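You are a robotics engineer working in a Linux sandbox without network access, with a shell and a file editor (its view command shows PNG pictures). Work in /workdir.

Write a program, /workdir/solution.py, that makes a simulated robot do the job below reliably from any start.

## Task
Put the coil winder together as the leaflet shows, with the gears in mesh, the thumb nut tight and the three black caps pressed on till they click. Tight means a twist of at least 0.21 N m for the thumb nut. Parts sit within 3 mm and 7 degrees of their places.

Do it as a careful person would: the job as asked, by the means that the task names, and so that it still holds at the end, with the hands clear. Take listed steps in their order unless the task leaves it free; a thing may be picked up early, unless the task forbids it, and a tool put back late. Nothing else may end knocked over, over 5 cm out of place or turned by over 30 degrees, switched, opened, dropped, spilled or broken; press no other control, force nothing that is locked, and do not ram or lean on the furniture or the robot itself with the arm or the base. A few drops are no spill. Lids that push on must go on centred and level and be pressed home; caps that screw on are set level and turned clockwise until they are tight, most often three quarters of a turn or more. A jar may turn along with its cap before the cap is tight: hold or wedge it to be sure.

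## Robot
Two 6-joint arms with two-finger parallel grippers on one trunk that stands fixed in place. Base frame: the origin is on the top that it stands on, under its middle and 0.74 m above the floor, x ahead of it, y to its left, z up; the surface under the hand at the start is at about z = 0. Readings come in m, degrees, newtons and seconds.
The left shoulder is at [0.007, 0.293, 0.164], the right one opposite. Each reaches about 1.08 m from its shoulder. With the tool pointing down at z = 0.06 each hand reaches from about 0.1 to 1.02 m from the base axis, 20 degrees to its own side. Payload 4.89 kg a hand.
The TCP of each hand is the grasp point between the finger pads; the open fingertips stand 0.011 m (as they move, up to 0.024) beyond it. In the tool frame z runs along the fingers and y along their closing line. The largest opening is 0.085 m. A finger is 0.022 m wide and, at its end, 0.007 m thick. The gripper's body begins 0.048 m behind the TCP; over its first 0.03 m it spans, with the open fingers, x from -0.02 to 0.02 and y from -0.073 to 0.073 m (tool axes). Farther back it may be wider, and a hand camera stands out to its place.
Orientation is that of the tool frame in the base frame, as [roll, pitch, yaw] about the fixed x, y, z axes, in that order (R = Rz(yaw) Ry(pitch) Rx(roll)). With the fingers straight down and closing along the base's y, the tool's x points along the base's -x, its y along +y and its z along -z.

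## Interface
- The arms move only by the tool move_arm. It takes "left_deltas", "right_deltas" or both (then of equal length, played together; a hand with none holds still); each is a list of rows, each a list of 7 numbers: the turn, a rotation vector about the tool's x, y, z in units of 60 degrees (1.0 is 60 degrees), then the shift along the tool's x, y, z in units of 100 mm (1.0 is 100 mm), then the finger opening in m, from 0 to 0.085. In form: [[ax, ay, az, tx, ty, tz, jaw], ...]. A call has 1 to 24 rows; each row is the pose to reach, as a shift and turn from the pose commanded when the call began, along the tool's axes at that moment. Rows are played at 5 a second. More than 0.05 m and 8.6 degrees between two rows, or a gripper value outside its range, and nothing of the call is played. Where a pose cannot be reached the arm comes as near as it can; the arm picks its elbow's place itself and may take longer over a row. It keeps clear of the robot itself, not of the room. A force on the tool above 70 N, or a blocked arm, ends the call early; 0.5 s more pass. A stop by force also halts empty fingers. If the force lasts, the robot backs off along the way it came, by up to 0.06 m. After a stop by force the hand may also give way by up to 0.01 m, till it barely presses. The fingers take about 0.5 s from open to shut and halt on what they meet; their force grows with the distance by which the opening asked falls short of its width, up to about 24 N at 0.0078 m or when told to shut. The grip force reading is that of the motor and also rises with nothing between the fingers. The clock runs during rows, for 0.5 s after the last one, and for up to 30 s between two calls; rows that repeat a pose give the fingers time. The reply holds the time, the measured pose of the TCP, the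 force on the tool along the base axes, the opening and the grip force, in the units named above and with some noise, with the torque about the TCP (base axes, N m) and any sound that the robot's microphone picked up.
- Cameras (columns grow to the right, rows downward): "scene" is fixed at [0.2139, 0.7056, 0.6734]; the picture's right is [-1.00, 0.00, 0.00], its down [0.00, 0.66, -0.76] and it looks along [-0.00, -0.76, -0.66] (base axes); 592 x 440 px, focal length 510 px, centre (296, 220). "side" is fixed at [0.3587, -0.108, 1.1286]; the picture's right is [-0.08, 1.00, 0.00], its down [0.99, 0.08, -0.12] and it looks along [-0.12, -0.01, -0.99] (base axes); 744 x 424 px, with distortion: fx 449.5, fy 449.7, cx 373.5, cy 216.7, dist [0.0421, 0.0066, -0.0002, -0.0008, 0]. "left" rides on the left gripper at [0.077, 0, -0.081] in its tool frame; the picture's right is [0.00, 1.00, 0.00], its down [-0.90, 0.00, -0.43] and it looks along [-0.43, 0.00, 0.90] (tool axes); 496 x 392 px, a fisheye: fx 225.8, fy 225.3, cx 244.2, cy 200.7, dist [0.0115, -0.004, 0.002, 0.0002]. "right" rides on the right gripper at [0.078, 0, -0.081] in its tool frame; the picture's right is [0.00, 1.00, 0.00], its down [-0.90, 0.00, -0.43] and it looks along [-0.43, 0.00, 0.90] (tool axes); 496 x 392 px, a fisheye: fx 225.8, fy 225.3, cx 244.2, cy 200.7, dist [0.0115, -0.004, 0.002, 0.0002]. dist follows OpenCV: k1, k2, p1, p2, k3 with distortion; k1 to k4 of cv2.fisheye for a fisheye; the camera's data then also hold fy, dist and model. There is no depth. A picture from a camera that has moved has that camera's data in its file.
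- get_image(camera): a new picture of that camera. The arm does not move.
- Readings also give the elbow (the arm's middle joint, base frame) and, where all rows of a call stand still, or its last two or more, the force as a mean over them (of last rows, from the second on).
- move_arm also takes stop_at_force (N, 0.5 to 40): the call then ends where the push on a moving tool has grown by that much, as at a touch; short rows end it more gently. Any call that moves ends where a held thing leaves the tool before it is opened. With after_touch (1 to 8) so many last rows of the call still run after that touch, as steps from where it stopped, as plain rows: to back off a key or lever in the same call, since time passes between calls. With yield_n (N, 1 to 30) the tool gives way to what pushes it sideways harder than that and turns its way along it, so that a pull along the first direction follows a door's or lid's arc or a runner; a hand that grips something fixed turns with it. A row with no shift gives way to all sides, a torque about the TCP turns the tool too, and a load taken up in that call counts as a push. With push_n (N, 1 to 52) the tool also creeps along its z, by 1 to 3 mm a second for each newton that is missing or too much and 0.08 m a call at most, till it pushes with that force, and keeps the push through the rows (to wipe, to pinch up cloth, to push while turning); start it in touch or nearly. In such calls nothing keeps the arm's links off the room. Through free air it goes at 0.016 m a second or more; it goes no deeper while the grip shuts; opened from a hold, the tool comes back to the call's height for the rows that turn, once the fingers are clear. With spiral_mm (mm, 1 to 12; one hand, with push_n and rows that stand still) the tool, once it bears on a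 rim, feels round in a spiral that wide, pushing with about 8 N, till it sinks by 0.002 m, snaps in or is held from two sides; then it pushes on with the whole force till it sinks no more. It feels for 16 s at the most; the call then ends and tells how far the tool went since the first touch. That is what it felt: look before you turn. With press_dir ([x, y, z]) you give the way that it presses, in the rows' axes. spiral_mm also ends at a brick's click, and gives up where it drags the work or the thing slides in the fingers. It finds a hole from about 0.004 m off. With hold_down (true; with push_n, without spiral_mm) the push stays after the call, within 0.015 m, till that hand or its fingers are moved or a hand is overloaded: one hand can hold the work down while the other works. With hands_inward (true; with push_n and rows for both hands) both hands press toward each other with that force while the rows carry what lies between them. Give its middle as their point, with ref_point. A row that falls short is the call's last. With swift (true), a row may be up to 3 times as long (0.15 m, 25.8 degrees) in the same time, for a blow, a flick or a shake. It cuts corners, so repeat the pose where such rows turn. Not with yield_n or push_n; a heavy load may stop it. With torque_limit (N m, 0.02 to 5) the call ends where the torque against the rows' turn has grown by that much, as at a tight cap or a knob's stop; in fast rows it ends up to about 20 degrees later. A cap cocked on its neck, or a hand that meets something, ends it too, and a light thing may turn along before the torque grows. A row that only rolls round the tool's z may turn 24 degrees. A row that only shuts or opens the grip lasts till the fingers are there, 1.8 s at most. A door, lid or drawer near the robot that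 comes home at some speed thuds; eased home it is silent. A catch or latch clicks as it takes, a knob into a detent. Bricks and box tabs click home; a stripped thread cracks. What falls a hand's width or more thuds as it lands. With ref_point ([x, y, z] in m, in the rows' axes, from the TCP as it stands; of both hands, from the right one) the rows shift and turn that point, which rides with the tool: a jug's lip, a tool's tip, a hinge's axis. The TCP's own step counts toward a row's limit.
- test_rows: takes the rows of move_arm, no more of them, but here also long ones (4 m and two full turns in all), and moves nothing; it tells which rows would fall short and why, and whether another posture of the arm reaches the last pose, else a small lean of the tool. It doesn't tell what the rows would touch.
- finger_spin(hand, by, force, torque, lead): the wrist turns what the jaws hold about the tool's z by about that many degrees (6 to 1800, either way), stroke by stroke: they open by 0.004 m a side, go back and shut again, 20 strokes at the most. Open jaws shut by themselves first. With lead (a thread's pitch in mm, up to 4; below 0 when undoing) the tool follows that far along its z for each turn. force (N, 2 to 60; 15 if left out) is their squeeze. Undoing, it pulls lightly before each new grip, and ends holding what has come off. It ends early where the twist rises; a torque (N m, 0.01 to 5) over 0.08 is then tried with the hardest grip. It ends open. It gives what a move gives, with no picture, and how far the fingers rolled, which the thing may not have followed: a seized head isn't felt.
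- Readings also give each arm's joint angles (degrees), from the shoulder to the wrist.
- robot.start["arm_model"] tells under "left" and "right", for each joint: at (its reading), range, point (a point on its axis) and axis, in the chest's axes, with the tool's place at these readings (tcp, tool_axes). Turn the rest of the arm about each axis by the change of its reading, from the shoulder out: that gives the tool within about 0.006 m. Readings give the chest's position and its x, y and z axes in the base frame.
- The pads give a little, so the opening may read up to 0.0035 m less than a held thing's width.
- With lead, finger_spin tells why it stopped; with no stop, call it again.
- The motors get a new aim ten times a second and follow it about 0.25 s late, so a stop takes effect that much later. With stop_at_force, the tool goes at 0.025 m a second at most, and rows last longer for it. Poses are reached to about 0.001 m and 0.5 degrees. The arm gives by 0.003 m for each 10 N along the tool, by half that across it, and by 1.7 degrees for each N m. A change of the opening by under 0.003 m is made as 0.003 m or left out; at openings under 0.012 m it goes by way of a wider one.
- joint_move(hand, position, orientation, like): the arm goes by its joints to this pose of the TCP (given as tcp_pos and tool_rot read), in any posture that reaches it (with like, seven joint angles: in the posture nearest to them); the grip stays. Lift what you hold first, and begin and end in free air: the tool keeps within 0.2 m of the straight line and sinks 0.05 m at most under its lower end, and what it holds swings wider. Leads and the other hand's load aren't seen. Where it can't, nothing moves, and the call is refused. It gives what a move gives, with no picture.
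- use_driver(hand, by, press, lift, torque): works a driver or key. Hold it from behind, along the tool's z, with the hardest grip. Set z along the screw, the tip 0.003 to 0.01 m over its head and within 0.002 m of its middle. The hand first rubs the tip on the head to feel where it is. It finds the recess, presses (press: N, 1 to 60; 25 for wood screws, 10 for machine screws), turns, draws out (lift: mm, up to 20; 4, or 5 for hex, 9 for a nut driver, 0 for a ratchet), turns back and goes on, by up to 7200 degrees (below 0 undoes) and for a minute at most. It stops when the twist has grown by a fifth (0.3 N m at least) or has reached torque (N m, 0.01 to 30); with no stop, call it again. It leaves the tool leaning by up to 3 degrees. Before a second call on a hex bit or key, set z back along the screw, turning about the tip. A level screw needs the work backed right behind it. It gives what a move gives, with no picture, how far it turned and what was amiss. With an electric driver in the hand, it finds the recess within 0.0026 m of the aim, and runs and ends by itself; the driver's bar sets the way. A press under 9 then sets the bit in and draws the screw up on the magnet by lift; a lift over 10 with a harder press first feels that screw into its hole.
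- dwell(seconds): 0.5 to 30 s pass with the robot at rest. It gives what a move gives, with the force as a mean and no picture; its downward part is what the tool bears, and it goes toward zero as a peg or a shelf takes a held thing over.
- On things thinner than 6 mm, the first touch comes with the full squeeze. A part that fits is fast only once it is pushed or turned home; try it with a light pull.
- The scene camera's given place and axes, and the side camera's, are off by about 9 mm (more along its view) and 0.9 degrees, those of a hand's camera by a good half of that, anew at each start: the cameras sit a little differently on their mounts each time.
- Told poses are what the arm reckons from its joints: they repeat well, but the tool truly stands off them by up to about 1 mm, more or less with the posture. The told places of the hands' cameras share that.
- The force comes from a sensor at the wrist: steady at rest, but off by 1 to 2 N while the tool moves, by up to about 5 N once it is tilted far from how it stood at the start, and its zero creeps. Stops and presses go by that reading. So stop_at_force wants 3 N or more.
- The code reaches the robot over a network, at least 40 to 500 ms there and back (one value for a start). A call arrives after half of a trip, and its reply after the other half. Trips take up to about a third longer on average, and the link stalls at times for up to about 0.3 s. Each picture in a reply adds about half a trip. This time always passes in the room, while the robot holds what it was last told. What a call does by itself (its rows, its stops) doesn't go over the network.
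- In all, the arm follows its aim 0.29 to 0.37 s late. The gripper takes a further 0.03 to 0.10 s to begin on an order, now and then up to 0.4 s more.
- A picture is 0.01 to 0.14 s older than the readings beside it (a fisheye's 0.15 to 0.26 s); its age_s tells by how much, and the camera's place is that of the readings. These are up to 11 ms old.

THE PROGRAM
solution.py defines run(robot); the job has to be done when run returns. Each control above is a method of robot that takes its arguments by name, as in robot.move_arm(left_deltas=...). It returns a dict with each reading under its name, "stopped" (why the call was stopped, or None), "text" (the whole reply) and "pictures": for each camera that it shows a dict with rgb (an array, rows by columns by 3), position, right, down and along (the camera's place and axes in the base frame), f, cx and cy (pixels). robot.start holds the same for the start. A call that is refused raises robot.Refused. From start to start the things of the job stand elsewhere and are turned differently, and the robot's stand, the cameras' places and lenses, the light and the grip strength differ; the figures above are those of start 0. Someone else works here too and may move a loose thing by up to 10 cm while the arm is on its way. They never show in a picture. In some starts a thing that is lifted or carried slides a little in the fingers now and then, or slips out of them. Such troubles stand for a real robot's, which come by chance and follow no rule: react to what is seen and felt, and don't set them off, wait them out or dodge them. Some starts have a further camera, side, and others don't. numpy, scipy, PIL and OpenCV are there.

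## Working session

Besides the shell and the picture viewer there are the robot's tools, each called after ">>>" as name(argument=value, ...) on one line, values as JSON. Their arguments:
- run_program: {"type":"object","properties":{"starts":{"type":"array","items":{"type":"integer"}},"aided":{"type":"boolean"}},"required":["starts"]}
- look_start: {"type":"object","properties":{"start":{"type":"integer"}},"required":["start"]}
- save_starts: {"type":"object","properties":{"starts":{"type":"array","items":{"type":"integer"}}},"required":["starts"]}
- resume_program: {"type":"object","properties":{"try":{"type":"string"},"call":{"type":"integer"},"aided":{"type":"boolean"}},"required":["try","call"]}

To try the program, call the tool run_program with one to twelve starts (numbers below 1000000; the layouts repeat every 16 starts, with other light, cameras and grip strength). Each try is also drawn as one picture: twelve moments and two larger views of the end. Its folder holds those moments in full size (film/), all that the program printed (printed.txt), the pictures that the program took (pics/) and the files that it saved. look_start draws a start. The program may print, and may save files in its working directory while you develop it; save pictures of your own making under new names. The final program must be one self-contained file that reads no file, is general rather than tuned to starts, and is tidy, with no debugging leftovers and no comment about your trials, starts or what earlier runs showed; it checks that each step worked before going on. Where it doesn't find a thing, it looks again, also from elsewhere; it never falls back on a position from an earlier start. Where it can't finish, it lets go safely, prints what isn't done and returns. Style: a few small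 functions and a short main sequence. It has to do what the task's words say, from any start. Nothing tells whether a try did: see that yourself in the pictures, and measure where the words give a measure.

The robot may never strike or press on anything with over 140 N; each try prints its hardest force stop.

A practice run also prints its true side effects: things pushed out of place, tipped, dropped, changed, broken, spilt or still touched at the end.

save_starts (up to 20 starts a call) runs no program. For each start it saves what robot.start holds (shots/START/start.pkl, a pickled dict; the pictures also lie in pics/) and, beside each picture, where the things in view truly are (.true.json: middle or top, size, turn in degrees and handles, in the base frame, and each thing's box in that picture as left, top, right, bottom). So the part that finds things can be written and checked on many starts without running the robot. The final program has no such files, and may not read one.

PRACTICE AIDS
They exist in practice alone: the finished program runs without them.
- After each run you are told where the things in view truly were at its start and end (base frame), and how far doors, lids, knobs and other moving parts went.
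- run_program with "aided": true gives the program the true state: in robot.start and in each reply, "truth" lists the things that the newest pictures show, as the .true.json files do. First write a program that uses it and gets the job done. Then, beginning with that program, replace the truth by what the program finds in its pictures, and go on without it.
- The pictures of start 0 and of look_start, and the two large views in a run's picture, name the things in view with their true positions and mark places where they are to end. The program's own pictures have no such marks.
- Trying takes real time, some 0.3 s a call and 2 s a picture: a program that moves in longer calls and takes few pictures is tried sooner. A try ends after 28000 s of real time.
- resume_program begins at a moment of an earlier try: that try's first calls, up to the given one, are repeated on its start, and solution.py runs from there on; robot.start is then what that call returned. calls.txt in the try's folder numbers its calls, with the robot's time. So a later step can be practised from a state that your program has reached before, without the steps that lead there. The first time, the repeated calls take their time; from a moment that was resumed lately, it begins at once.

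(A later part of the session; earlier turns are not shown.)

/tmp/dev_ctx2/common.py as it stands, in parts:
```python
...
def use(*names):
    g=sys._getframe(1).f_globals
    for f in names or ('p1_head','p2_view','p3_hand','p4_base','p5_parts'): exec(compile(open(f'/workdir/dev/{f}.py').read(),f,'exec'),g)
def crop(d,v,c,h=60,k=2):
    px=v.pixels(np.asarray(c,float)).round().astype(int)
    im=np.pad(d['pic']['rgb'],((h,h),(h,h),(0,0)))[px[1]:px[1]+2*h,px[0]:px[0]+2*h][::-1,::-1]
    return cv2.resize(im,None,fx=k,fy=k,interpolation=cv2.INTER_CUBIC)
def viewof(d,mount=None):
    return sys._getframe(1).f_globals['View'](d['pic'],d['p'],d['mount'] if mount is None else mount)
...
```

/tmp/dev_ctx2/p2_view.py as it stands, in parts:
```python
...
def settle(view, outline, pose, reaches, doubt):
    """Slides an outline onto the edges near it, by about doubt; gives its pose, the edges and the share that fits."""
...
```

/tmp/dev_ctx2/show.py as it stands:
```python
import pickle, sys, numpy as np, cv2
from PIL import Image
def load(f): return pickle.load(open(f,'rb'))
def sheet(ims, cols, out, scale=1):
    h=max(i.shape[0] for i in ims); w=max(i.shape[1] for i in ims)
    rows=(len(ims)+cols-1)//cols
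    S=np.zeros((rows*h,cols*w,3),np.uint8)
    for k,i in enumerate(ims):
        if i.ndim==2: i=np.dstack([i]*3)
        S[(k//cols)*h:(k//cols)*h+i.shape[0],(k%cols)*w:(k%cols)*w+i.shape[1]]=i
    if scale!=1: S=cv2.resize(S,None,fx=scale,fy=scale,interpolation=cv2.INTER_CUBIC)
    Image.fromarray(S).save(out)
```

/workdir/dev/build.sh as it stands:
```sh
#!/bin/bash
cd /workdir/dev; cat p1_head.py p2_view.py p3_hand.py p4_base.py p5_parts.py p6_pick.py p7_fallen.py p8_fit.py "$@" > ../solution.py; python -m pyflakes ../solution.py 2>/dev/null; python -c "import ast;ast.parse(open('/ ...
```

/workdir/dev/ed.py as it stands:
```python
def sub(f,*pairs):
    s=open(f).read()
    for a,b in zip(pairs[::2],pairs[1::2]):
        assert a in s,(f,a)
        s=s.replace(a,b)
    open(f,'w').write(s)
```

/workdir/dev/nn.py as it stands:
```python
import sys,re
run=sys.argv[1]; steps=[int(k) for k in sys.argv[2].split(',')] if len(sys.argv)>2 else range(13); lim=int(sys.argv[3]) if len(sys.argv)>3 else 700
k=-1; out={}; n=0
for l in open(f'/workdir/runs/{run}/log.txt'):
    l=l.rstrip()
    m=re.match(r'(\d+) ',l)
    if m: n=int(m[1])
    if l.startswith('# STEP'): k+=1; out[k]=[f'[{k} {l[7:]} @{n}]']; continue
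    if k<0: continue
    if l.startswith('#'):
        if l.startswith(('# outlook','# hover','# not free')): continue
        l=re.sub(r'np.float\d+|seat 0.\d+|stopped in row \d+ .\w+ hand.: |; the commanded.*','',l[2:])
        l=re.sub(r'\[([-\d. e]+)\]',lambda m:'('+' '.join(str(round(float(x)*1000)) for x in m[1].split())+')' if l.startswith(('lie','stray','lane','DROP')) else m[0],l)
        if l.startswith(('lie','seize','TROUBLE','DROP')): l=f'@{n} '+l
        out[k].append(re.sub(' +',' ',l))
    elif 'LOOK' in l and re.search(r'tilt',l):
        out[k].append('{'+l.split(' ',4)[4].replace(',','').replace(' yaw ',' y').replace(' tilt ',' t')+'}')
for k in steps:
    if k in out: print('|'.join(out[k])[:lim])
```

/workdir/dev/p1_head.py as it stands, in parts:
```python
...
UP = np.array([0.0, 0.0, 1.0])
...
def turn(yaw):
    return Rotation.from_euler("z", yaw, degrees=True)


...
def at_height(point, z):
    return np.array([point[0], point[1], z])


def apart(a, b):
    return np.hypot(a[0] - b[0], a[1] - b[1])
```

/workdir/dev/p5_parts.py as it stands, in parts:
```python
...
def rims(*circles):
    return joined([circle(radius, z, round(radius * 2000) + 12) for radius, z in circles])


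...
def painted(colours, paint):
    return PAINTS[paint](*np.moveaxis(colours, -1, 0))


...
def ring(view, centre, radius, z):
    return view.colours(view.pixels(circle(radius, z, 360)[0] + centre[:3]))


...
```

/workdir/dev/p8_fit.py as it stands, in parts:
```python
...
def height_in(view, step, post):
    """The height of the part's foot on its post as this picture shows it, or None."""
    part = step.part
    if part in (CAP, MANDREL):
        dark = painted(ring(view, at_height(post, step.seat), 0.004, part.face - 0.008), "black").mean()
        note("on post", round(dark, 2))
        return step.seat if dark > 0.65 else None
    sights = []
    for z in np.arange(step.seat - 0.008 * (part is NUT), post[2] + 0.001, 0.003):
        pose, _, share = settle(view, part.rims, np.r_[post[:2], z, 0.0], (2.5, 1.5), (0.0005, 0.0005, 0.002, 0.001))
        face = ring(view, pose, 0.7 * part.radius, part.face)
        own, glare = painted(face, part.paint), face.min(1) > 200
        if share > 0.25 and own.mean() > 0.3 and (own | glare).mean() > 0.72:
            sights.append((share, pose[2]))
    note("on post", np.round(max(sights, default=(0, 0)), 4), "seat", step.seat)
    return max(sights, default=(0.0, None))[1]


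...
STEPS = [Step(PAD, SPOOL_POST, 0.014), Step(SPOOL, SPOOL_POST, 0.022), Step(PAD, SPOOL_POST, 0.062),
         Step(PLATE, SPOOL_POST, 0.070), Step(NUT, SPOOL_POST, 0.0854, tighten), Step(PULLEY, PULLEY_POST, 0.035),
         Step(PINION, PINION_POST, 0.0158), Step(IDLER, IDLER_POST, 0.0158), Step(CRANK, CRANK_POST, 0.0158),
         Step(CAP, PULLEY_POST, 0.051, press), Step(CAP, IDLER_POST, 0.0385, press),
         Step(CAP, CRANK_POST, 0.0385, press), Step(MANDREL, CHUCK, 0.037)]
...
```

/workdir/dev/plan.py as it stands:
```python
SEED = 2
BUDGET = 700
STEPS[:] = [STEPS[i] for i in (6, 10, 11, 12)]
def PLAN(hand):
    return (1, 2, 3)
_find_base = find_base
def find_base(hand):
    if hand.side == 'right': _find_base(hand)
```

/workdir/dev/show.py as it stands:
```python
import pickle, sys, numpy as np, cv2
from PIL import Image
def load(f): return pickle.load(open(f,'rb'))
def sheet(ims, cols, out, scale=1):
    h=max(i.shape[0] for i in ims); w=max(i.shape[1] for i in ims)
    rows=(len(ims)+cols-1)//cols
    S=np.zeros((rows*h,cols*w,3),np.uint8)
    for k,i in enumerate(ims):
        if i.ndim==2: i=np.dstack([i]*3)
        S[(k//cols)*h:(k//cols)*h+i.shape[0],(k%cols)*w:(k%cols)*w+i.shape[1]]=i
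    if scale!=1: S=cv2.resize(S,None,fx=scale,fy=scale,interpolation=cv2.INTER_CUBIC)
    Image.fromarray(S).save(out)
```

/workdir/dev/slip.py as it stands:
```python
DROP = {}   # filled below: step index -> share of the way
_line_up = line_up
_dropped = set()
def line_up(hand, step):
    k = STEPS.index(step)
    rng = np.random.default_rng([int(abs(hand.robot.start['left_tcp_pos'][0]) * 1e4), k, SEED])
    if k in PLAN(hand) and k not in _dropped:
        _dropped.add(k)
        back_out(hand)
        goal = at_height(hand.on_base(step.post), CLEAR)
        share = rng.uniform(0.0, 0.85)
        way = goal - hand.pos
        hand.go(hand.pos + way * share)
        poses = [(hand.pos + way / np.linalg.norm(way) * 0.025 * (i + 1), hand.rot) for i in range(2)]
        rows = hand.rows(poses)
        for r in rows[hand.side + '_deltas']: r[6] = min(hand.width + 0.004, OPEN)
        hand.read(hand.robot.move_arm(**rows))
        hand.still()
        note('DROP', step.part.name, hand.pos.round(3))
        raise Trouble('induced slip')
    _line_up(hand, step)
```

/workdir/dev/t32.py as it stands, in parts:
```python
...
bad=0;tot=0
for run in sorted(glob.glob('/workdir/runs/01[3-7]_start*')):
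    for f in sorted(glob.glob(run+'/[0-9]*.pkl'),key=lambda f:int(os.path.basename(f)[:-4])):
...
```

>>> run_program(starts=[1,5,8], aided=true)

```text
start 1: the program ran to its end; ended at 292 s after 185 calls; force stops 0; side effects: none; picture: runs/018_start1/film.png
truly, at the start (base frame, m): brake pad middle [0.237, 0.361, 0.008], turned -59.0 degrees; brake pad middle [0.411, 0.362, 0.008], turned -59.0 degrees; wire spool middle [0.363, 0.432, 0.024], turned -59.0 degrees; pressure plate middle [0.348, 0.323, 0.008], turned -59.0 degrees; guide pulley middle [0.284, 0.284, 0.011], turned -59.0 degrees; chuck pinion middle [0.243, -0.249, 0.022], turned -80.0 degrees; idler gear middle [0.264, -0.336, 0.014], turned -80.0 degrees; crank gear middle [0.395, -0.302, 0.023], turned -80.0 degrees; winding mandrel middle [0.47, -0.026, 0.032], turned -87.0 degrees; thumb nut middle [0.296, 0.397, 0.012], turned -59.0 degrees; push cap middle [0.311, -0.231, 0.011], turned -80.0 degrees; push cap middle [0.316, -0.286, 0.011], turned -80.0 degrees; push cap middle [0.375, -0.219, 0.011], turned -80.0 degrees; leaflet middle [0.636, 0.129, 0.133], turned -84.0 degrees; small carton middle [0.707, 0.46, 0.045], turned -84.0 degrees; mandrel holder middle [0.47, -0.026, 0.009], turned -87.0 degrees
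truly, at the end (base frame, m): brake pad middle [0.237, 0.361, 0.008], turned -59.0 degrees; brake pad middle [0.411, 0.362, 0.008], turned -59.0 degrees; wire spool middle [0.363, 0.432, 0.024], turned -59.0 degrees; pressure plate middle [0.348, 0.323, 0.008], turned -59.0 degrees; guide pulley middle [0.284, 0.284, 0.011], turned -59.0 degrees; chuck pinion middle [0.327, 0.014, 0.034], turned -25.0 degrees; idler gear middle [0.264, -0.336, 0.014], turned -80.0 degrees; crank gear middle [0.395, -0.302, 0.023], turned -80.0 degrees; winding mandrel middle [0.47, -0.026, 0.032], turned -87.0 degrees; thumb nut middle [0.296, 0.397, 0.012], turned -59.0 degrees; push cap middle [0.31, -0.201, 0.011], turned -47.0 degrees; push cap middle [0.316, -0.286, 0.011], turned -80.0 degrees; push cap middle [0.375, -0.219, 0.011], turned -80.0 degrees; gear tray middle [0.326, -0.284, 0.008], turned -80.0 degrees; spool parts tray middle [0.324, 0.361, 0.008], turned -59.0 degrees; leaflet middle [0.636, 0.129, 0.133], turned -84.0 degrees
cap: induced slip
cap: it did not click
cap: it did not click
cap: it did not click
cap: it did not click
cap: it did not click
cap: it did not click
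cap: it did not click
cap: it did not click
cap: it did not click
cap: it did not click
cap: it did not click
the cap could not be fitted; not done: cap, cap, mandrel

start 5: the program ran to its end; ended at 269 s after 167 calls; force stops 0; side effects: none; picture: runs/018_start5/film.png
truly, at the start (base frame, m): brake pad middle [0.222, 0.274, 0.008], turned -63.0 degrees; brake pad middle [0.397, 0.26, 0.008], turned -63.0 degrees; wire spool middle [0.354, 0.334, 0.024], turned -63.0 degrees; pressure plate middle [0.33, 0.227, 0.008], turned -63.0 degrees; guide pulley middle [0.263, 0.193, 0.011], turned -63.0 degrees; chuck pinion middle [0.409, -0.308, 0.022], turned -91.0 degrees; idler gear middle [0.412, -0.398, 0.014], turned -91.0 degrees; crank gear middle [0.547, -0.391, 0.023], turned -91.0 degrees; winding mandrel middle [0.441, -0.166, 0.032], turned -56.0 degrees; thumb nut middle [0.285, 0.305, 0.012], turned -63.0 degrees; push cap middle [0.479, -0.305, 0.011], turned -91.0 degrees; push cap middle [0.473, -0.36, 0.011], turned -91.0 degrees; push cap middle [0.544, -0.306, 0.011], turned -91.0 degrees; mandrel holder middle [0.441, -0.166, 0.009], turned -56.0 degrees; gear tray middle [0.483, -0.36, 0.008], turned -91.0 degrees; leaflet middle [0.642, 0.003, 0.133], turned -84.0 degrees
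truly, at the end (base frame, m): brake pad middle [0.222, 0.274, 0.008], turned -63.0 degrees; brake pad middle [0.397, 0.26, 0.008], turned -63.0 degrees; wire spool middle [0.354, 0.334, 0.024], turned -63.0 degrees; pressure plate middle [0.33, 0.227, 0.008], turned -63.0 degrees; guide pulley middle [0.263, 0.193, 0.011], turned -63.0 degrees; chuck pinion middle [0.327, -0.086, 0.034], turned -20.0 degrees; idler gear middle [0.412, -0.398, 0.014], turned -91.0 degrees; crank gear middle [0.547, -0.391, 0.023], turned -91.0 degrees; winding mandrel middle [0.441, -0.166, 0.032], turned -56.0 degrees; thumb nut middle [0.285, 0.305, 0.012], turned -63.0 degrees; push cap middle [0.471, -0.316, 0.012], turned 55.0 degrees; push cap middle [0.473, -0.36, 0.011], turned -91.0 degrees; push cap middle [0.544, -0.306, 0.011], turned -91.0 degrees; spool parts tray middle [0.31, 0.267, 0.008], turned -63.0 degrees; mandrel holder middle [0.441, -0.166, 0.009], turned -56.0 degrees; gear tray middle [0.483, -0.36, 0.008], turned -91.0 degrees
cap: induced slip
cap: it did not click
cap: it did not click
cap: it did not click
cap: it did not click
cap: it did not click
cap: it did not click
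cap: it did not click
cap: it did not click
cap: it did not click
cap: it did not click
cap: it did not click
the cap could not be fitted; not done: cap, cap, mandrel

start 8: the program ran to its end; ended at 323 s after 185 calls; force stops 0; side effects: none; picture: runs/018_start8/film.png
truly, at the start (base frame, m): brake pad middle [0.351, 0.354, 0.008], turned -96.0 degrees; brake pad middle [0.49, 0.248, 0.008], turned -96.0 degrees; wire spool middle [0.494, 0.333, 0.024], turned -96.0 degrees; pressure plate middle [0.415, 0.256, 0.008], turned -96.0 degrees; guide pulley middle [0.341, 0.264, 0.011], turned -96.0 degrees; chuck pinion middle [0.25, -0.22, 0.022], turned -112.0 degrees; idler gear middle [0.221, -0.305, 0.014], turned -112.0 degrees; crank gear middle [0.35, -0.347, 0.023], turned -112.0 degrees; winding mandrel middle [0.485, -0.095, 0.032], turned -70.0 degrees; thumb nut middle [0.42, 0.346, 0.012], turned -96.0 degrees; push cap middle [0.317, -0.241, 0.011], turned -112.0 degrees; push cap middle [0.292, -0.29, 0.011], turned -112.0 degrees; push cap middle [0.377, -0.266, 0.011], turned -112.0 degrees; leaflet middle [0.676, 0.03, 0.133], turned -90.0 degrees; mandrel holder middle [0.485, -0.095, 0.009], turned -70.0 degrees; spool parts tray middle [0.42, 0.301, 0.008], turned -96.0 degrees
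truly, at the end (base frame, m): brake pad middle [0.351, 0.354, 0.008], turned -96.0 degrees; brake pad middle [0.49, 0.248, 0.008], turned -96.0 degrees; wire spool middle [0.494, 0.333, 0.024], turned -96.0 degrees; pressure plate middle [0.415, 0.256, 0.008], turned -96.0 degrees; guide pulley middle [0.341, 0.264, 0.011], turned -96.0 degrees; chuck pinion middle [0.327, 0.014, 0.034], turned -105.0 degrees; idler gear middle [0.221, -0.305, 0.014], turned -112.0 degrees; crank gear middle [0.35, -0.347, 0.023], turned -112.0 degrees; winding mandrel middle [0.485, -0.095, 0.032], turned -70.0 degrees; thumb nut middle [0.42, 0.346, 0.012], turned -96.0 degrees; push cap middle [0.317, -0.241, 0.011], turned -112.0 degrees; push cap middle [0.354, -0.184, 0.007], turned -123.0 degrees; push cap middle [0.377, -0.266, 0.011], turned -112.0 degrees; spool parts tray middle [0.42, 0.301, 0.008], turned -96.0 degrees; gear tray middle [0.301, -0.294, 0.008], turned -112.0 degrees; mandrel holder middle [0.485, -0.095, 0.009], turned -70.0 degrees
cap: induced slip
cap: it did not click
cap: it did not click
cap: it did not click
cap: it did not click
cap: it did not click
cap: it did not click
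cap: it did not click
cap: it did not click
cap: it did not click
cap: it did not click
cap: it did not click
the cap could not be fitted; not done: cap, cap, mandrel
```

```bash
cd /workdir/dev; cat > t33.py <<'EOF'
from common import *
use(*('p1_head','p2_view','p3_hand','p4_base','p5_parts','p6_pick','p7_fallen','p8_fit'))
NAMES={'cap':'push cap','mandrel':'winding mandrel'}
def note(*a): pass
ims={}
for run in sorted(glob.glob('/workdir/runs/01[3-8]_start*')):
    seen=set()
    for f in sorted(glob.glob(run+'/[0-9]*.pkl'),key=lambda f:int(os.path.basename(f)[:-4])):
        d=pickle.load(open(f,'rb'))
        if 'on_post' not in d.get('who',[]) or not d.get('truth') or d.get('tag') not in NAMES: continue
        v=viewof(d); b=d['base']
        for k,s in enumerate(STEPS):
            post=b[:3]+turn(b[3]).apply(s.post)
            if s.part.name!=d['tag'] or apart(post,d['p'])>0.006: continue
            ts=[t for t in d['truth'] if t['name']==NAMES.get(s.part.name,s.part.name) and apart(t['centre'],post)<0.004 and t['centre'][2]>s.seat-0.003]
            if (k,bool(ts)) in seen: continue
            seen.add((k,bool(ts)))
            foot=at_height(post,s.seat)
            dark=painted(ring(v,foot,0.004,s.part.face-0.008),'black').mean()
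            d2=[painted(ring(v,foot,r,s.part.face),'black').mean() for r in (0.003,0.006)]
            rim=rims((s.part.radius-0.0001,s.part.face))
            share=settle(v,rim,np.r_[foot,0],(2.5,1.5),(0.0005,0.0005,0.002,0.001))[2]
            print(f[14:],k,bool(ts),round(dark,2),np.round(d2,2),round(share,2))
            ims.setdefault((k,bool(ts)),[]).append(crop(d,v,foot+0.008*UP,32,3))
rows=[np.hstack((v+[v[0]*0]*6)[:6]) for k,v in sorted(ims.items())]
print(sorted(ims))
cv2.imwrite('/workdir/v/a.png',np.vstack(rows)[...,::-1])
EOF
python t33.py | sort -k2,3 | cut -c1-120
```

```text
016_start10/4372.pkl 10 False 0.36 [0.14 0.1 ] 0.41
018_start1/085.pkl 10 False 1.0 [0.14 0.36] 0.41
018_start5/066.pkl 10 False 1.0 [0.17 0.29] 0.55
018_start8/085.pkl 10 False 0.88 [0.18 0.37] 0.41
013_start10/439.pkl 10 True 1.0 [1. 1.] 0.45
013_start11/443.pkl 10 True 1.0 [1.   0.84] 0.55
013_start17/372.pkl 10 True 1.0 [1.   0.96] 0.38
013_start2/375.pkl 10 True 1.0 [1.  0.9] 0.55
013_start26/538.pkl 10 True 1.0 [1. 1.] 0.55
013_start3/401.pkl 10 True 1.0 [1.   0.88] 0.45
013_start33/373.pkl 10 True 1.0 [1.   0.94] 0.55
013_start5/361.pkl 10 True 1.0 [1.   0.93] 0.41
013_start6/375.pkl 10 True 1.0 [1.  0.8] 0.52
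013_start7/396.pkl 10 True 1.0 [1.   0.74] 0.45
013_start8/343.pkl 10 True 1.0 [1.   0.81] 0.41
013_start9/391.pkl 10 True 1.0 [1.   0.95] 0.38
015_start12/419.pkl 10 True 1.0 [1. 1.] 0.52
015_start7/399.pkl 10 True 1.0 [1. 1.] 0.52
016_start7/1347.pkl 10 True 1.0 [1.   0.82] 0.45
017_start10/492.pkl 10 True 1.0 [1. 1.] 0.59
017_start14/550.pkl 10 True 1.0 [1. 1.] 0.48
016_start10/5128.pkl 11 False 0.11 [0.44 0.32] 0.21
016_start7/1513.pkl 11 False 0.06 [0.11 0.15] 0.41
013_start10/485.pkl 11 True 1.0 [1.  0.9] 0.52
013_start11/473.pkl 11 True 1.0 [1.  0.7] 0.72
013_start17/402.pkl 11 True 1.0 [1. 1.] 0.55
013_start2/405.pkl 11 True 1.0 [1.   0.98] 0.66
013_start26/583.pkl 11 True 0.98 [1.   0.96] 0.48
013_start3/430.pkl 11 True 1.0 [1.   0.74] 0.45
013_start33/402.pkl 11 True 1.0 [1. 1.] 0.59
013_start5/394.pkl 11 True 1.0 [1.   0.91] 0.48
013_start6/402.pkl 11 True 1.0 [1.   0.76] 0.59
013_start7/425.pkl 11 True 1.0 [1.   0.77] 0.52
013_start8/372.pkl 11 True 1.0 [1.   0.96] 0.66
013_start9/421.pkl 11 True 0.99 [1.   0.97] 0.55
015_start12/447.pkl 11 True 1.0 [1. 1.] 0.55
015_start7/429.pkl 11 True 1.0 [1.   0.79] 0.55
017_start10/545.pkl 11 True 1.0 [1. 1.] 0.62
017_start14/580.pkl 11 True 1.0 [1. 1.] 0.55
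013_start8/399.pkl 12 False 0.0 [0.41 0.12] 0.27
016_start10/5701.pkl 12 False 0.0 [0. 0.] 0.04
016_start7/4175.pkl 12 False 0.0 [0.39 0.53] 0.12
013_start10/513.pkl 12 True 0.91 [1. 1.] 0.65
013_start11/500.pkl 12 True 0.88 [1.   0.94] 0.65
013_start17/430.pkl 12 True 1.0 [1. 1.] 0.69
013_start2/433.pkl 12 True 1.0 [1. 1.] 0.77
013_start26/611.pkl 12 True 0.95 [1. 1.] 0.65
013_start3/457.pkl 12 True 1.0 [1. 1.] 0.54
013_start33/430.pkl 12 True 1.0 [1. 1.] 0.69
013_start5/422.pkl 12 True 1.0 [0.99 1.  ] 0.58
013_start6/430.pkl 12 True 0.97 [1.   0.99] 0.77
013_start7/452.pkl 12 True 0.74 [0.96 0.97] 0.69
013_start9/449.pkl 12 True 1.0 [1. 1.] 0.77
015_start12/474.pkl 12 True 1.0 [1. 1.] 0.62
015_start7/456.pkl 12 True 0.89 [0.95 0.91] 0.77
017_start10/573.pkl 12 True 1.0 [1. 1.] 0.54
017_start14/607.pkl 12 True 1.0 [1. 1.] 0.42
016_start10/3053.pkl 9 False 0.29 [0.01 0.09] 0.38
016_start12/1816.pkl 9 False 0.36 [0.01 0.08] 0.1
016_start7/1181.pkl 9 False 0.44 [0.04 0.21] 0.38
013_start10/395.pkl 9 True 1.0 [1. 1.] 0.59
013_start11/414.pkl 9 True 1.0 [1. 1.] 0.59
013_start17/343.pkl 9 True 1.0 [1. 1.] 0.62
013_start2/346.pkl 9 True 1.0 [1. 1.] 0.59
013_start26/495.pkl 9 True 1.0 [1. 1.] 0.52
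013_start3/374.pkl 9 True 1.0 [1. 1.] 0.41
013_start33/344.pkl 9 True 1.0 [1. 1.] 0.59
013_start5/333.pkl 9 True 1.0 [1. 1.] 0.62
013_start6/346.pkl 9 True 0.98 [1. 1.] 0.66
013_start7/367.pkl 9 True 1.0 [1. 1.] 0.66
013_start8/314.pkl 9 True 1.0 [1. 1.] 0.62
013_start9/362.pkl 9 True 1.0 [1. 1.] 0.62
015_start12/392.pkl 9 True 1.0 [1. 1.] 0.69
015_start7/370.pkl 9 True 1.0 [1. 1.] 0.62
016_start10/4295.pkl 9 True 1.0 [1. 1.] 0.59
016_start7/1262.pkl 9 True 1.0 [1. 1.] 0.59
017_start10/443.pkl 9 True 1.0 [1. 1.] 0.55
017_start14/521.pkl 9 True 1.0 [1. 1.] 0.62
[(9, False), (9, True), (10, False), (10, True), (11, False), (11, True), (12, False), (12, True)]
```

View /workdir/v/a.png

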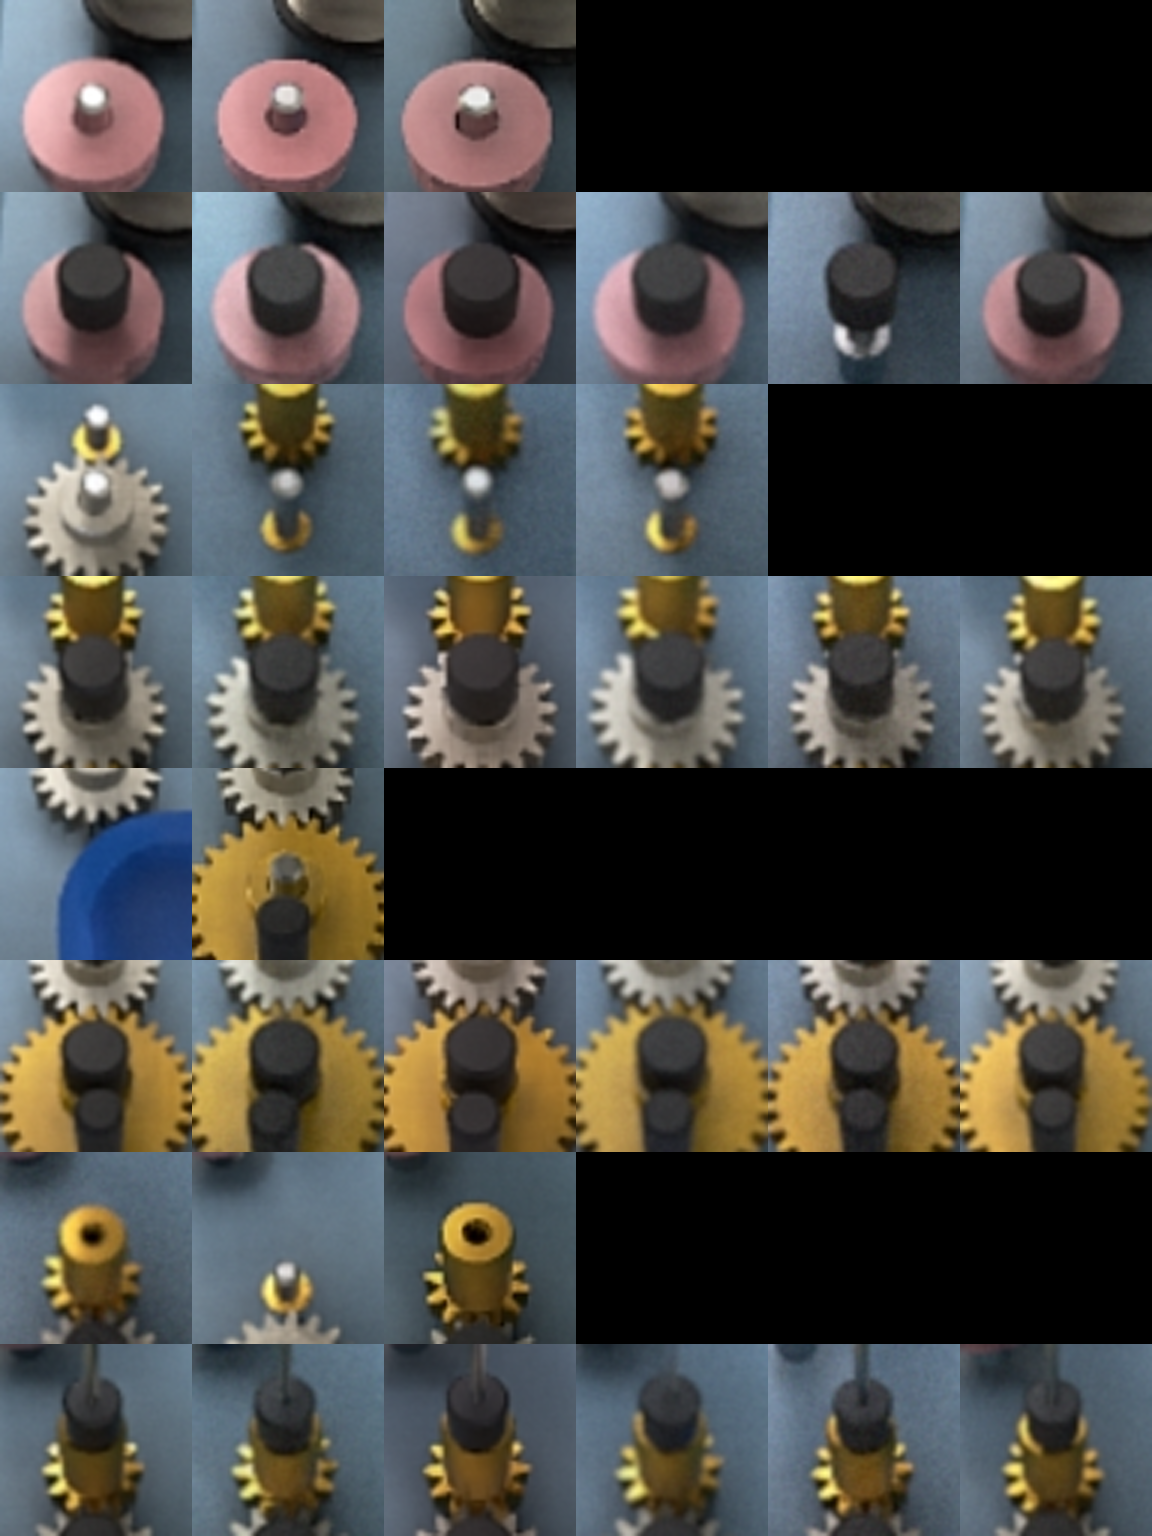

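```bash
cd /workdir/dev; python - <<'EOF'
from ed import sub
sub('p8_fit.py','''        dark = painted(ring(view, at_height(post, step.seat), 0.004, part.face - 0.008), "black").mean()
        note("on post", round(dark, 2))
        return step.seat if dark > 0.65 else None
''','''        dark = min(painted(ring(view, post, radius, step.seat + z), "black").mean()
                   for radius, z in ((0.004, part.face - 0.008), (0.003, part.face)))
        note("on post", round(dark, 2))
        return step.seat if dark > 0.55 else None
''')
EOF
./build.sh spy.py slip.py plan.py
```

```text
(no output)
```

>>> run_program(starts=[1,5,8], aided=true)

```text
start 1: the program ran to its end; ended at 1044 s after 700 calls; force stops 0; side effects: none; picture: runs/019_start1/film.png
truly, at the start (base frame, m): brake pad middle [0.237, 0.361, 0.008], turned -59.0 degrees; brake pad middle [0.411, 0.362, 0.008], turned -59.0 degrees; wire spool middle [0.363, 0.432, 0.024], turned -59.0 degrees; pressure plate middle [0.348, 0.323, 0.008], turned -59.0 degrees; guide pulley middle [0.284, 0.284, 0.011], turned -59.0 degrees; chuck pinion middle [0.243, -0.249, 0.022], turned -80.0 degrees; idler gear middle [0.264, -0.336, 0.014], turned -80.0 degrees; crank gear middle [0.395, -0.302, 0.023], turned -80.0 degrees; winding mandrel middle [0.47, -0.026, 0.032], turned -87.0 degrees; thumb nut middle [0.296, 0.397, 0.012], turned -59.0 degrees; push cap middle [0.311, -0.231, 0.011], turned -80.0 degrees; push cap middle [0.316, -0.286, 0.011], turned -80.0 degrees; push cap middle [0.375, -0.219, 0.011], turned -80.0 degrees; leaflet middle [0.636, 0.129, 0.133], turned -84.0 degrees; small carton middle [0.707, 0.46, 0.045], turned -84.0 degrees; mandrel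 holder middle [0.47, -0.026, 0.009], turned -87.0 degrees
truly, at the end (base frame, m): brake pad middle [0.237, 0.361, 0.008], turned -59.0 degrees; brake pad middle [0.411, 0.362, 0.008], turned -59.0 degrees; wire spool middle [0.363, 0.432, 0.024], turned -59.0 degrees; pressure plate middle [0.348, 0.323, 0.008], turned -59.0 degrees; guide pulley middle [0.284, 0.284, 0.011], turned -59.0 degrees; chuck pinion middle [0.327, 0.014, 0.034], turned -64.0 degrees; idler gear middle [0.264, -0.336, 0.014], turned -80.0 degrees; crank gear middle [0.395, -0.302, 0.023], turned -80.0 degrees; winding mandrel middle [0.47, -0.026, 0.032], turned -87.0 degrees; thumb nut middle [0.296, 0.397, 0.012], turned -59.0 degrees; push cap middle [0.477, -0.124, 0.021], turned -114.0 degrees; push cap middle [0.476, -0.125, 0.007], turned -112.0 degrees; push cap middle [0.327, -0.017, 0.045], turned -158.0 degrees; mandrel holder middle [0.47, -0.026, 0.009], turned -87.0 degrees; gear tray middle [0.326, -0.284, 0.008], turned -80.0 degrees; spool parts tray middle [0.324, 0.361, 0.008], turned -59.0 degrees
cap: induced slip
cap: it did not go on
cap: it did not go on
cap: the fingers did not get hold of it
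solution.py:940: RuntimeWarning: invalid value encountered in sqrt
  return 2 * radius * np.sqrt(1 - crooked ** 2) + (top - bottom) * crooked
cap: the fingers did not get hold of it
BUDGET

start 5: the program ran to its end; ended at 1485 s after 700 calls; force stops 0; side effects: win cap0 is still touched; picture: runs/019_start5/film.png
truly, at the start (base frame, m): brake pad middle [0.222, 0.274, 0.008], turned -63.0 degrees; brake pad middle [0.397, 0.26, 0.008], turned -63.0 degrees; wire spool middle [0.354, 0.334, 0.024], turned -63.0 degrees; pressure plate middle [0.33, 0.227, 0.008], turned -63.0 degrees; guide pulley middle [0.263, 0.193, 0.011], turned -63.0 degrees; chuck pinion middle [0.409, -0.308, 0.022], turned -91.0 degrees; idler gear middle [0.412, -0.398, 0.014], turned -91.0 degrees; crank gear middle [0.547, -0.391, 0.023], turned -91.0 degrees; winding mandrel middle [0.441, -0.166, 0.032], turned -56.0 degrees; thumb nut middle [0.285, 0.305, 0.012], turned -63.0 degrees; push cap middle [0.479, -0.305, 0.011], turned -91.0 degrees; push cap middle [0.473, -0.36, 0.011], turned -91.0 degrees; push cap middle [0.544, -0.306, 0.011], turned -91.0 degrees; mandrel holder middle [0.441, -0.166, 0.009], turned -56.0 degrees; gear tray middle [0.483, -0.36, 0.008], turned -91.0 degrees; leaflet middle [0.642, 0.003, 0.133], turned -84.0 degrees
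truly, at the end (base frame, m): brake pad middle [0.222, 0.274, 0.008], turned -63.0 degrees; brake pad middle [0.397, 0.26, 0.008], turned -63.0 degrees; wire spool middle [0.354, 0.334, 0.024], turned -63.0 degrees; pressure plate middle [0.33, 0.227, 0.008], turned -63.0 degrees; guide pulley middle [0.263, 0.193, 0.011], turned -63.0 degrees; chuck pinion middle [0.327, -0.086, 0.034], turned -20.0 degrees; idler gear middle [0.412, -0.398, 0.014], turned -91.0 degrees; crank gear middle [0.547, -0.391, 0.023], turned -91.0 degrees; winding mandrel middle [0.441, -0.166, 0.032], turned -56.0 degrees; thumb nut middle [0.285, 0.305, 0.012], turned -63.0 degrees; push cap middle [0.302, -0.3, 0.083], turned -4.0 degrees; push cap middle [0.327, -0.116, 0.045], turned -131.0 degrees; push cap middle [0.544, -0.306, 0.011], turned -91.0 degrees; mandrel holder middle [0.441, -0.166, 0.009], turned -56.0 degrees; gear tray middle [0.483, -0.36, 0.008], turned -91.0 degrees; spool parts tray middle [0.31, 0.267, 0.008], turned -63.0 degrees
cap: induced slip
cap: it did not go on
cap: it did not go on
cap: it did not go on
cap: it did not go on
cap: it did not go on
cap: it did not go on
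cap: it did not go on
cap: it did not go on
cap: it did not go on
BUDGET

start 8: the program ran to its end; ended at 1584 s after 700 calls; force stops 0; side effects: none; picture: runs/019_start8/film.png
truly, at the start (base frame, m): brake pad middle [0.351, 0.354, 0.008], turned -96.0 degrees; brake pad middle [0.49, 0.248, 0.008], turned -96.0 degrees; wire spool middle [0.494, 0.333, 0.024], turned -96.0 degrees; pressure plate middle [0.415, 0.256, 0.008], turned -96.0 degrees; guide pulley middle [0.341, 0.264, 0.011], turned -96.0 degrees; chuck pinion middle [0.25, -0.22, 0.022], turned -112.0 degrees; idler gear middle [0.221, -0.305, 0.014], turned -112.0 degrees; crank gear middle [0.35, -0.347, 0.023], turned -112.0 degrees; winding mandrel middle [0.485, -0.095, 0.032], turned -70.0 degrees; thumb nut middle [0.42, 0.346, 0.012], turned -96.0 degrees; push cap middle [0.317, -0.241, 0.011], turned -112.0 degrees; push cap middle [0.292, -0.29, 0.011], turned -112.0 degrees; push cap middle [0.377, -0.266, 0.011], turned -112.0 degrees; leaflet middle [0.676, 0.03, 0.133], turned -90.0 degrees; mandrel holder middle [0.485, -0.095, 0.009], turned -70.0 degrees; spool parts tray middle [0.42, 0.301, 0.008], turned -96.0 degrees
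truly, at the end (base frame, m): brake pad middle [0.351, 0.354, 0.008], turned -96.0 degrees; brake pad middle [0.49, 0.248, 0.008], turned -96.0 degrees; wire spool middle [0.494, 0.333, 0.024], turned -96.0 degrees; pressure plate middle [0.415, 0.256, 0.008], turned -96.0 degrees; guide pulley middle [0.341, 0.264, 0.011], turned -96.0 degrees; chuck pinion middle [0.327, 0.014, 0.034], turned -110.0 degrees; idler gear middle [0.221, -0.305, 0.014], turned -112.0 degrees; crank gear middle [0.35, -0.347, 0.023], turned -112.0 degrees; winding mandrel middle [0.485, -0.095, 0.032], turned -70.0 degrees; thumb nut middle [0.42, 0.346, 0.012], turned -96.0 degrees; push cap middle [0.327, -0.017, 0.045], turned 54.0 degrees; push cap middle [0.292, -0.29, 0.011], turned -112.0 degrees; push cap middle [0.426, -0.149, 0.007], turned -111.0 degrees; mandrel holder middle [0.485, -0.095, 0.009], turned -70.0 degrees; gear tray middle [0.301, -0.294, 0.008], turned -112.0 degrees; spool parts tray middle [0.42, 0.301, 0.008], turned -96.0 degrees
cap: induced slip
cap: it did not go on
cap: it did not go on
cap: it did not go on
cap: it did not go on
cap: it did not go on
cap: it did not go on
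cap: it did not go on
cap: it did not go on
cap: it did not go on
BUDGET
```

```bash
cd /workdir/dev; for s in 1 5 8; do python nn.py 019_start$s 1,2,3 2600; echo; done
```

```text
[1 cap @61]|@79 DROP cap (357 -204 135)|@79 TROUBLE cap induced slip|{push cap [362 -247 11] y-100.0 t0}|on post 0.0|on post 0.0|stray (376 -221 12) 0.97|flat 3 0.0029|foot 0.0454 |foot 0.0385|{push cap [327 -16 45] y-22.0 t0}|on post 0.0|on post 0.0|stray (364 -243 12) 0.98|flat 3 0.004|bore [-0.34 0.08 -0.12]|@167 lie (363 -247 8) tilt 90 to 132 merit 0.93|@167 seize -48 0.0 slant 90 drawback 0.23|lane (500 -175 0) -30 -0.037 (0 0 60000)|{push cap [505 -174 8] y-116.0 t90}|flat 1 0.0|bore [-0.38 -0.11 -0.14]|@201 lie (504 -174 5) tilt 90 to 151 merit 0.66|@201 seize -29 0.0 slant 90 drawback 0.23|lane (500 -175 0) -30 -0.037 (0 0 60000)|flat 0 0|bore [ 0.55 -0.16 -0.07]|@235 lie (503 -177 6) tilt 180 to -180 merit 0.66|@235 seize -30 -24.0 slant 156 drawback 1.1|lane (500 -175 0) -30 -0.037 (-24000 0 60000)|{push cap [496 -173 8] y-120.0 t90}|flat 0 0|bore [-0.28 0.22 0. ]|@272 lie (496 -174 5) tilt 90 to 150 merit 0.7|@272 seize -30 0.0 slant 90 drawback 0.23|lane (500 -175 0) -30 -0.037 (0 0 60000)|{push cap [504 -177 7] y-96.0 t0}|flat 3 0.0032|foot 0.0517 |foot 0.0514|foot 0.0516|@322 TROUBLE cap it did not go on|lane (475 -125 0) 0 -0.057 (0 0 0)|{push cap [476 -125 7] y-112.0 t0; push cap [327 -17 45] y-100.0 t0}|on post 0.0|on post 0.0|stray (345 -24 12) 0.76|flat 0 0|bore [-0.37 -0.37 -0.22]|@366 lie (332 -38 17) tilt 90 to -38 merit 0.16|stray (372 -95 12) 0.76|flat 0 0|bore [ 0.13 -0.14 -0.56]|@396 lie (336 -113 16) tilt 90 to -122 merit 0.2|stray (313 -228 12) 1.0|flat 2 0.0026|foot 0.0522 |foot 0.052|foot 0.0521|@442 TROUBLE cap it did not go on|lane (475 -125 0) 0 -0.057 (0 0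 0)|{push cap [477 -124 21] y-114.0 t0}|on post 0.0|on post 0.0|stray (373 -91 12) 0.87|flat 0 0|bore [-0.17 -0.37 -0.08]|@485 lie (347 -102 -8) tilt 90 to 79 merit 0.15|stray (335 -32 12) 0.72|flat 0 0|bore [ 0.21 0. -0.25]|@513 lie (338 -2 24) tilt 90 to -33 merit 0.41|@513 seize 147 0.0 slant 90 drawback 1.51|@519 TROUBLE cap the fingers did not get hold of it|on post 0.0|on post 0.0|stray (340 -5 12) 0.69|flat 0 0|bore [-0.36 -0.25 -0.36]|@555 lie (331 -38 12) tilt 90 to -107 merit 0.22|stray (336 -31 12) 0.65|flat 0 0|bore [-0.37 -0.37 -0.36]|@583 lie (359 -65 27) tilt 90 to 59 merit 0.32|@583 seize 194 8.0 slant 98 drawback 1.08|@607 TROUBLE cap the fingers did not get hold of it|on post 0.0|on post 0.0|stray (375 -91 12) 0.83|flat 0 0|bore [-0.11 -0.03 -0.36]|@645 lie (347 -102 -10) tilt 90 to 83 merit 0.14|stray (336 -31 12) 0.79|flat 0 0|bore [-0.36 -0.36 -0.36]|@673 lie (364 -60 22) tilt 90 to -128 merit 0.27|stray (476 -125 12) 0.85

[1 cap @42]|@60 DROP cap (423 -281 135)|@60 TROUBLE cap induced slip|{push cap [449 -320 11] y-105.0 t0}|on post 0.0|on post 0.0|stray (449 -322 12) 0.98|flat 3 0.0027|foot 0.0439 |foot 0.038|{push cap [327 -117 45] y-25.0 t0}|on post 0.0|on post 0.0|stray (480 -304 12) 0.98|flat 3 0.0025|foot 0.0522 |foot 0.0518|foot 0.0517|@168 TROUBLE cap it did not go on|lane (300 -300 0) 0 -0.173 (0 0 0)|{push cap [301 -300 7] y-114.0 t0}|on post 0.0|on post 0.01|stray (303 -302 12) 0.87|flat 3 0.0028|foot 0.0519 |foot 0.0515|foot 0.0511|@228 TROUBLE cap it did not go on|lane (300 -300 0) 0 -0.173 (0 0 0)|{push cap [300 -300 7] y-148.0 t0; push cap [327 -116 45] y159.0 t0}|on post 0.0|on post 0.0|stray (302 -300 12) 0.87|flat 2 0.0022|foot 0.0523 |foot 0.0519|foot 0.0515|@288 TROUBLE cap it did not go on|lane (300 -300 0) 0 -0.173 (0 0 0)|{push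 cap [302 -300 7] y-172.0 t0}|on post 0.0|on post 0.0|stray (304 -300 12) 0.89|flat 2 0.0023|foot 0.0521 |foot 0.0519|foot 0.0515|@348 TROUBLE cap it did not go on|lane (300 -300 0) 0 -0.173 (0 0 0)|on post 0.0|on post 0.0|stray (303 -300 12) 0.89|flat 2 0.0014|foot 0.0521 |foot 0.0517|foot 0.0513|@408 TROUBLE cap it did not go on|lane (300 -300 0) 0 -0.173 (0 0 0)|on post 0.0|on post 0.01|stray (302 -303 12) 0.82|flat 3 0.0017|foot 0.052 |foot 0.0515|foot 0.0508|@468 TROUBLE cap it did not go on|lane (300 -300 0) 0 -0.173 (0 0 0)|on post 0.0|on post 0.0|stray (302 -300 12) 0.95|flat 2 0.002|foot 0.0518 |foot 0.0516|foot 0.0514|@528 TROUBLE cap it did not go on|lane (300 -300 0) 0 -0.173 (0 0 0)|on post 0.0|on post 0.0|stray (301 -300 12) 0.87|flat 2 0.0027|foot 0.0518 |foot 0.0516|foot 0.0513|@588 TROUBLE cap it did not go on|lane (300 -300 0) 0 -0.173 (0 0 0)|on post 0.0|on post 0.0|stray (301 -302 12) 0.82|flat 3 0.0021|foot 0.0521 |foot 0.0519|foot 0.0516|@648 TROUBLE cap it did not go on|lane (300 -300 0) 0 -0.173 (0 0 0)|{push cap [302 -299 7] y-4.0 t0}|on post 0.0|on post 0.0|stray (303 -301 12) 0.9|flat 1 0.0|bore [-0.36 0.16 0. ]|@692 lie (301 -300 5) tilt 90 to 154 merit 0.68|@692 seize -26 0.0 slant 90 drawback 0.22

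[1 cap @62]|@80 DROP cap (324 -106 135)|@80 TROUBLE cap induced slip|{push cap [321 -156 7] y-127.0 t0}|on post 0.0|on post 0.0|stray (322 -157 12) 0.93|flat 3 0.0022|foot 0.0382 |{push cap [327 -17 45] y-82.0 t0}|on post 0.0|on post 0.0|stray (377 -262 12) 1.0|flat 3 0.0017|foot 0.0523 |foot 0.0523|foot 0.0521|@183 TROUBLE cap it did not go on|lane (425 -150 0) 0 -0.107 (0 0 0)|{push cap [427 -150 7] y-139.0 t0}|on post 0.0|on post 0.0|stray (388 3 12) 0.73|flat 0 0|bore [-0.35 0. -0.36]|@227 lie (375 -22 2) tilt 90 to 91 merit 0.3|stray (425 -149 12) 0.89|flat 2 0.0012|foot 0.0518 |foot 0.0516|foot 0.0516|@270 TROUBLE cap it did not go on|lane (425 -150 0) 0 -0.107 (0 0 0)|{push cap [425 -150 7] y-175.0 t0}|on post 0.0|on post 0.0|stray (425 -150 12) 0.79|flat 3 0.0018|foot 0.0524 |foot 0.0519|foot 0.0518|@330 TROUBLE cap it did not go on|lane (425 -150 0) 0 -0.107 (0 0 0)|{push cap [426 -150 7] y155.0 t0}|on post 0.0|on post 0.0|stray (423 -151 12) 0.89|flat 3 0.0015|foot 0.0523 |foot 0.0517|foot 0.0518|@391 TROUBLE cap it did not go on|lane (425 -150 0) 0 -0.107 (0 0 0)|on post 0.0|on post 0.02|stray (425 -150 12) 0.82|flat 3 0.0021|foot 0.0522 |foot 0.0519|foot 0.0518|@452 TROUBLE cap it did not go on|lane (425 -150 0) 0 -0.107 (0 0 0)|on post 0.0|on post 0.0|stray (424 -151 12) 0.87|flat 3 0.002|foot 0.0518 |foot 0.0516|foot 0.0516|@513 TROUBLE cap it did not go on|lane (425 -150 0) 0 -0.107 (0 0 0)|on post 0.0|on post 0.0|stray (425 -148 12) 0.85|flat 3 0.0022|foot 0.052 |foot 0.0519|foot 0.0518|@573 TROUBLE cap it did not go on|lane (425 -150 0) 0 -0.107 (0 0 0)|{push cap [327 -16 45] y170.0 t0}|on post 0.0|on post 0.0|stray (423 -149 12) 0.85|flat 3 0.0025|foot 0.0521 |foot 0.0519|foot 0.0519|@633 TROUBLE cap it did not go on|lane (425 -150 0) 0 -0.107 (0 0 0)|{push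 cap [425 -149 7] y-70.0 t0}|on post 0.0|on post 0.0|stray (424 -150 12) 0.93|flat 3 0.0021|foot 0.0525 |foot 0.0522|foot 0.0522|@693 TROUBLE cap it did not go on|lane (425 -150 0) 0 -0.107 (0 0 0)
```

```bash
cd /workdir/dev; python - <<'EOF'
from ed import sub
sub('p8_fit.py','painted(ring(view, post, radius, step.seat + z), "black")','painted(ring(view, at_height(post, step.seat), radius, z), "black")')
sub('p7_fallen.py','np.sqrt(1 - crooked ** 2)','np.sqrt(abs(1 - crooked ** 2))')
EOF
sed -i 's/01\[3-7\]_start/01[3-9]_start/' t32.py; python t32.py 2>&1 | tail -20 | cut -c1-200; cat t29.py cases.py
```

```text
019_start8/088.pkl cap [] 0.0385 ('on post', np.float64(0.96))
1 538
from cases import *
from multiprocessing import Pool
use(*ALL)
L=[]
def note(*a): L.append(' '.join(map(str,a)))
def one(C):
    L.clear()
    ds=[load(f) for f in C['files']]; part=STEPS[C['k']].part
    views=[viewof(d) for d in ds]; h=fake_hand(ds[0],globals(),C['k'])
    for e in map(load,sorted(glob.glob('/workdir/runs/'+C['run']+'/0[0-3][0-9].pkl'))):
        if e['side']==h.side and e['p'][2]>0.25: h.bench.survey(View(e['pic'],e['p'],h.mount))
    t=true_of(C,ds)
    foot=None if part is MANDREL else stands_flat(views,part,C['c'])
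    if foot is None: examine(h,views,part,C['c'])
    return (C['run'][9:],C['n'],part.name[:9],t and (np.round(np.array(t['centre'])*1e3).astype(int).tolist(),t['tilt']),foot is not None,re.sub(' +',' ',' | '.join(L)))
if __name__=='__main__':
    Cs=[];seen=set()
    for C in cases(sys.argv[1] if len(sys.argv)>1 else '016_start*'):
        key=(C['run'],STEPS[C['k']].part.name,*np.round(C['c'][:2]/0.004))
        if key not in seen and C['files']: seen.add(key); Cs.append(C)
    R=Pool(os.cpu_count()).map(one,Cs); pickle.dump(R,open('/tmp/R.pkl','wb'))
    print(len(R),'flat ok',sum(r[4] and r[3] is not None and r[3][1]<3 for r in R))
    for r in R:
        if r[3] is None:
            if r[4] or float(r[5].split()[-1])>0.3: print('FALSE',*r[:3],r[5][-60:])
        elif not (r[4] and r[3][1]<3): print(*r[:5],re.sub(r'\[.*?\]','',r[5]))
from offline import *
import re
NAMES={'spool':'wire spool','cap':'push cap','mandrel':'winding mandrel'}
def cases(pattern='016_start*'):
    """every examine of the runs: its views, and the nearest true part"""
    out=[]
    for run in sorted(glob.glob('/workdir/runs/'+pattern)):
        group=[]; k=-1; known={}
        for l in open(run+'/log.txt'):
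            if l.startswith('# STEP'): k+=1
            m=re.match(r'(\d+) . LOOK views_round',l)
            if m: group.append(f'{run}/{int(m[1]):03d}.pkl')
            elif l.startswith('# stray'): group=[]
            elif l.startswith('# lie'):
                c=np.array([float(x) for x in re.search(r'\[(.*?)\]',l)[1].split()])
                out.append(dict(run=run.split('/')[-1],k=k,files=group[-3:],c=c,n=int(group[-1][-8:-4].lstrip('/')))); group=[]
    return out
def true_of(C,ds):
    ts=[t for d in ds for t in d['truth'] or [] if t['name']==NAMES.get(d['tag'],d['tag'])]
    t=min(ts,key=lambda t:np.hypot(*(t['centre'][:2]-C['c'][:2])),default=None)
    return t if t and np.hypot(*(t['centre'][:2]-C['c'][:2]))<0.025 else None
```

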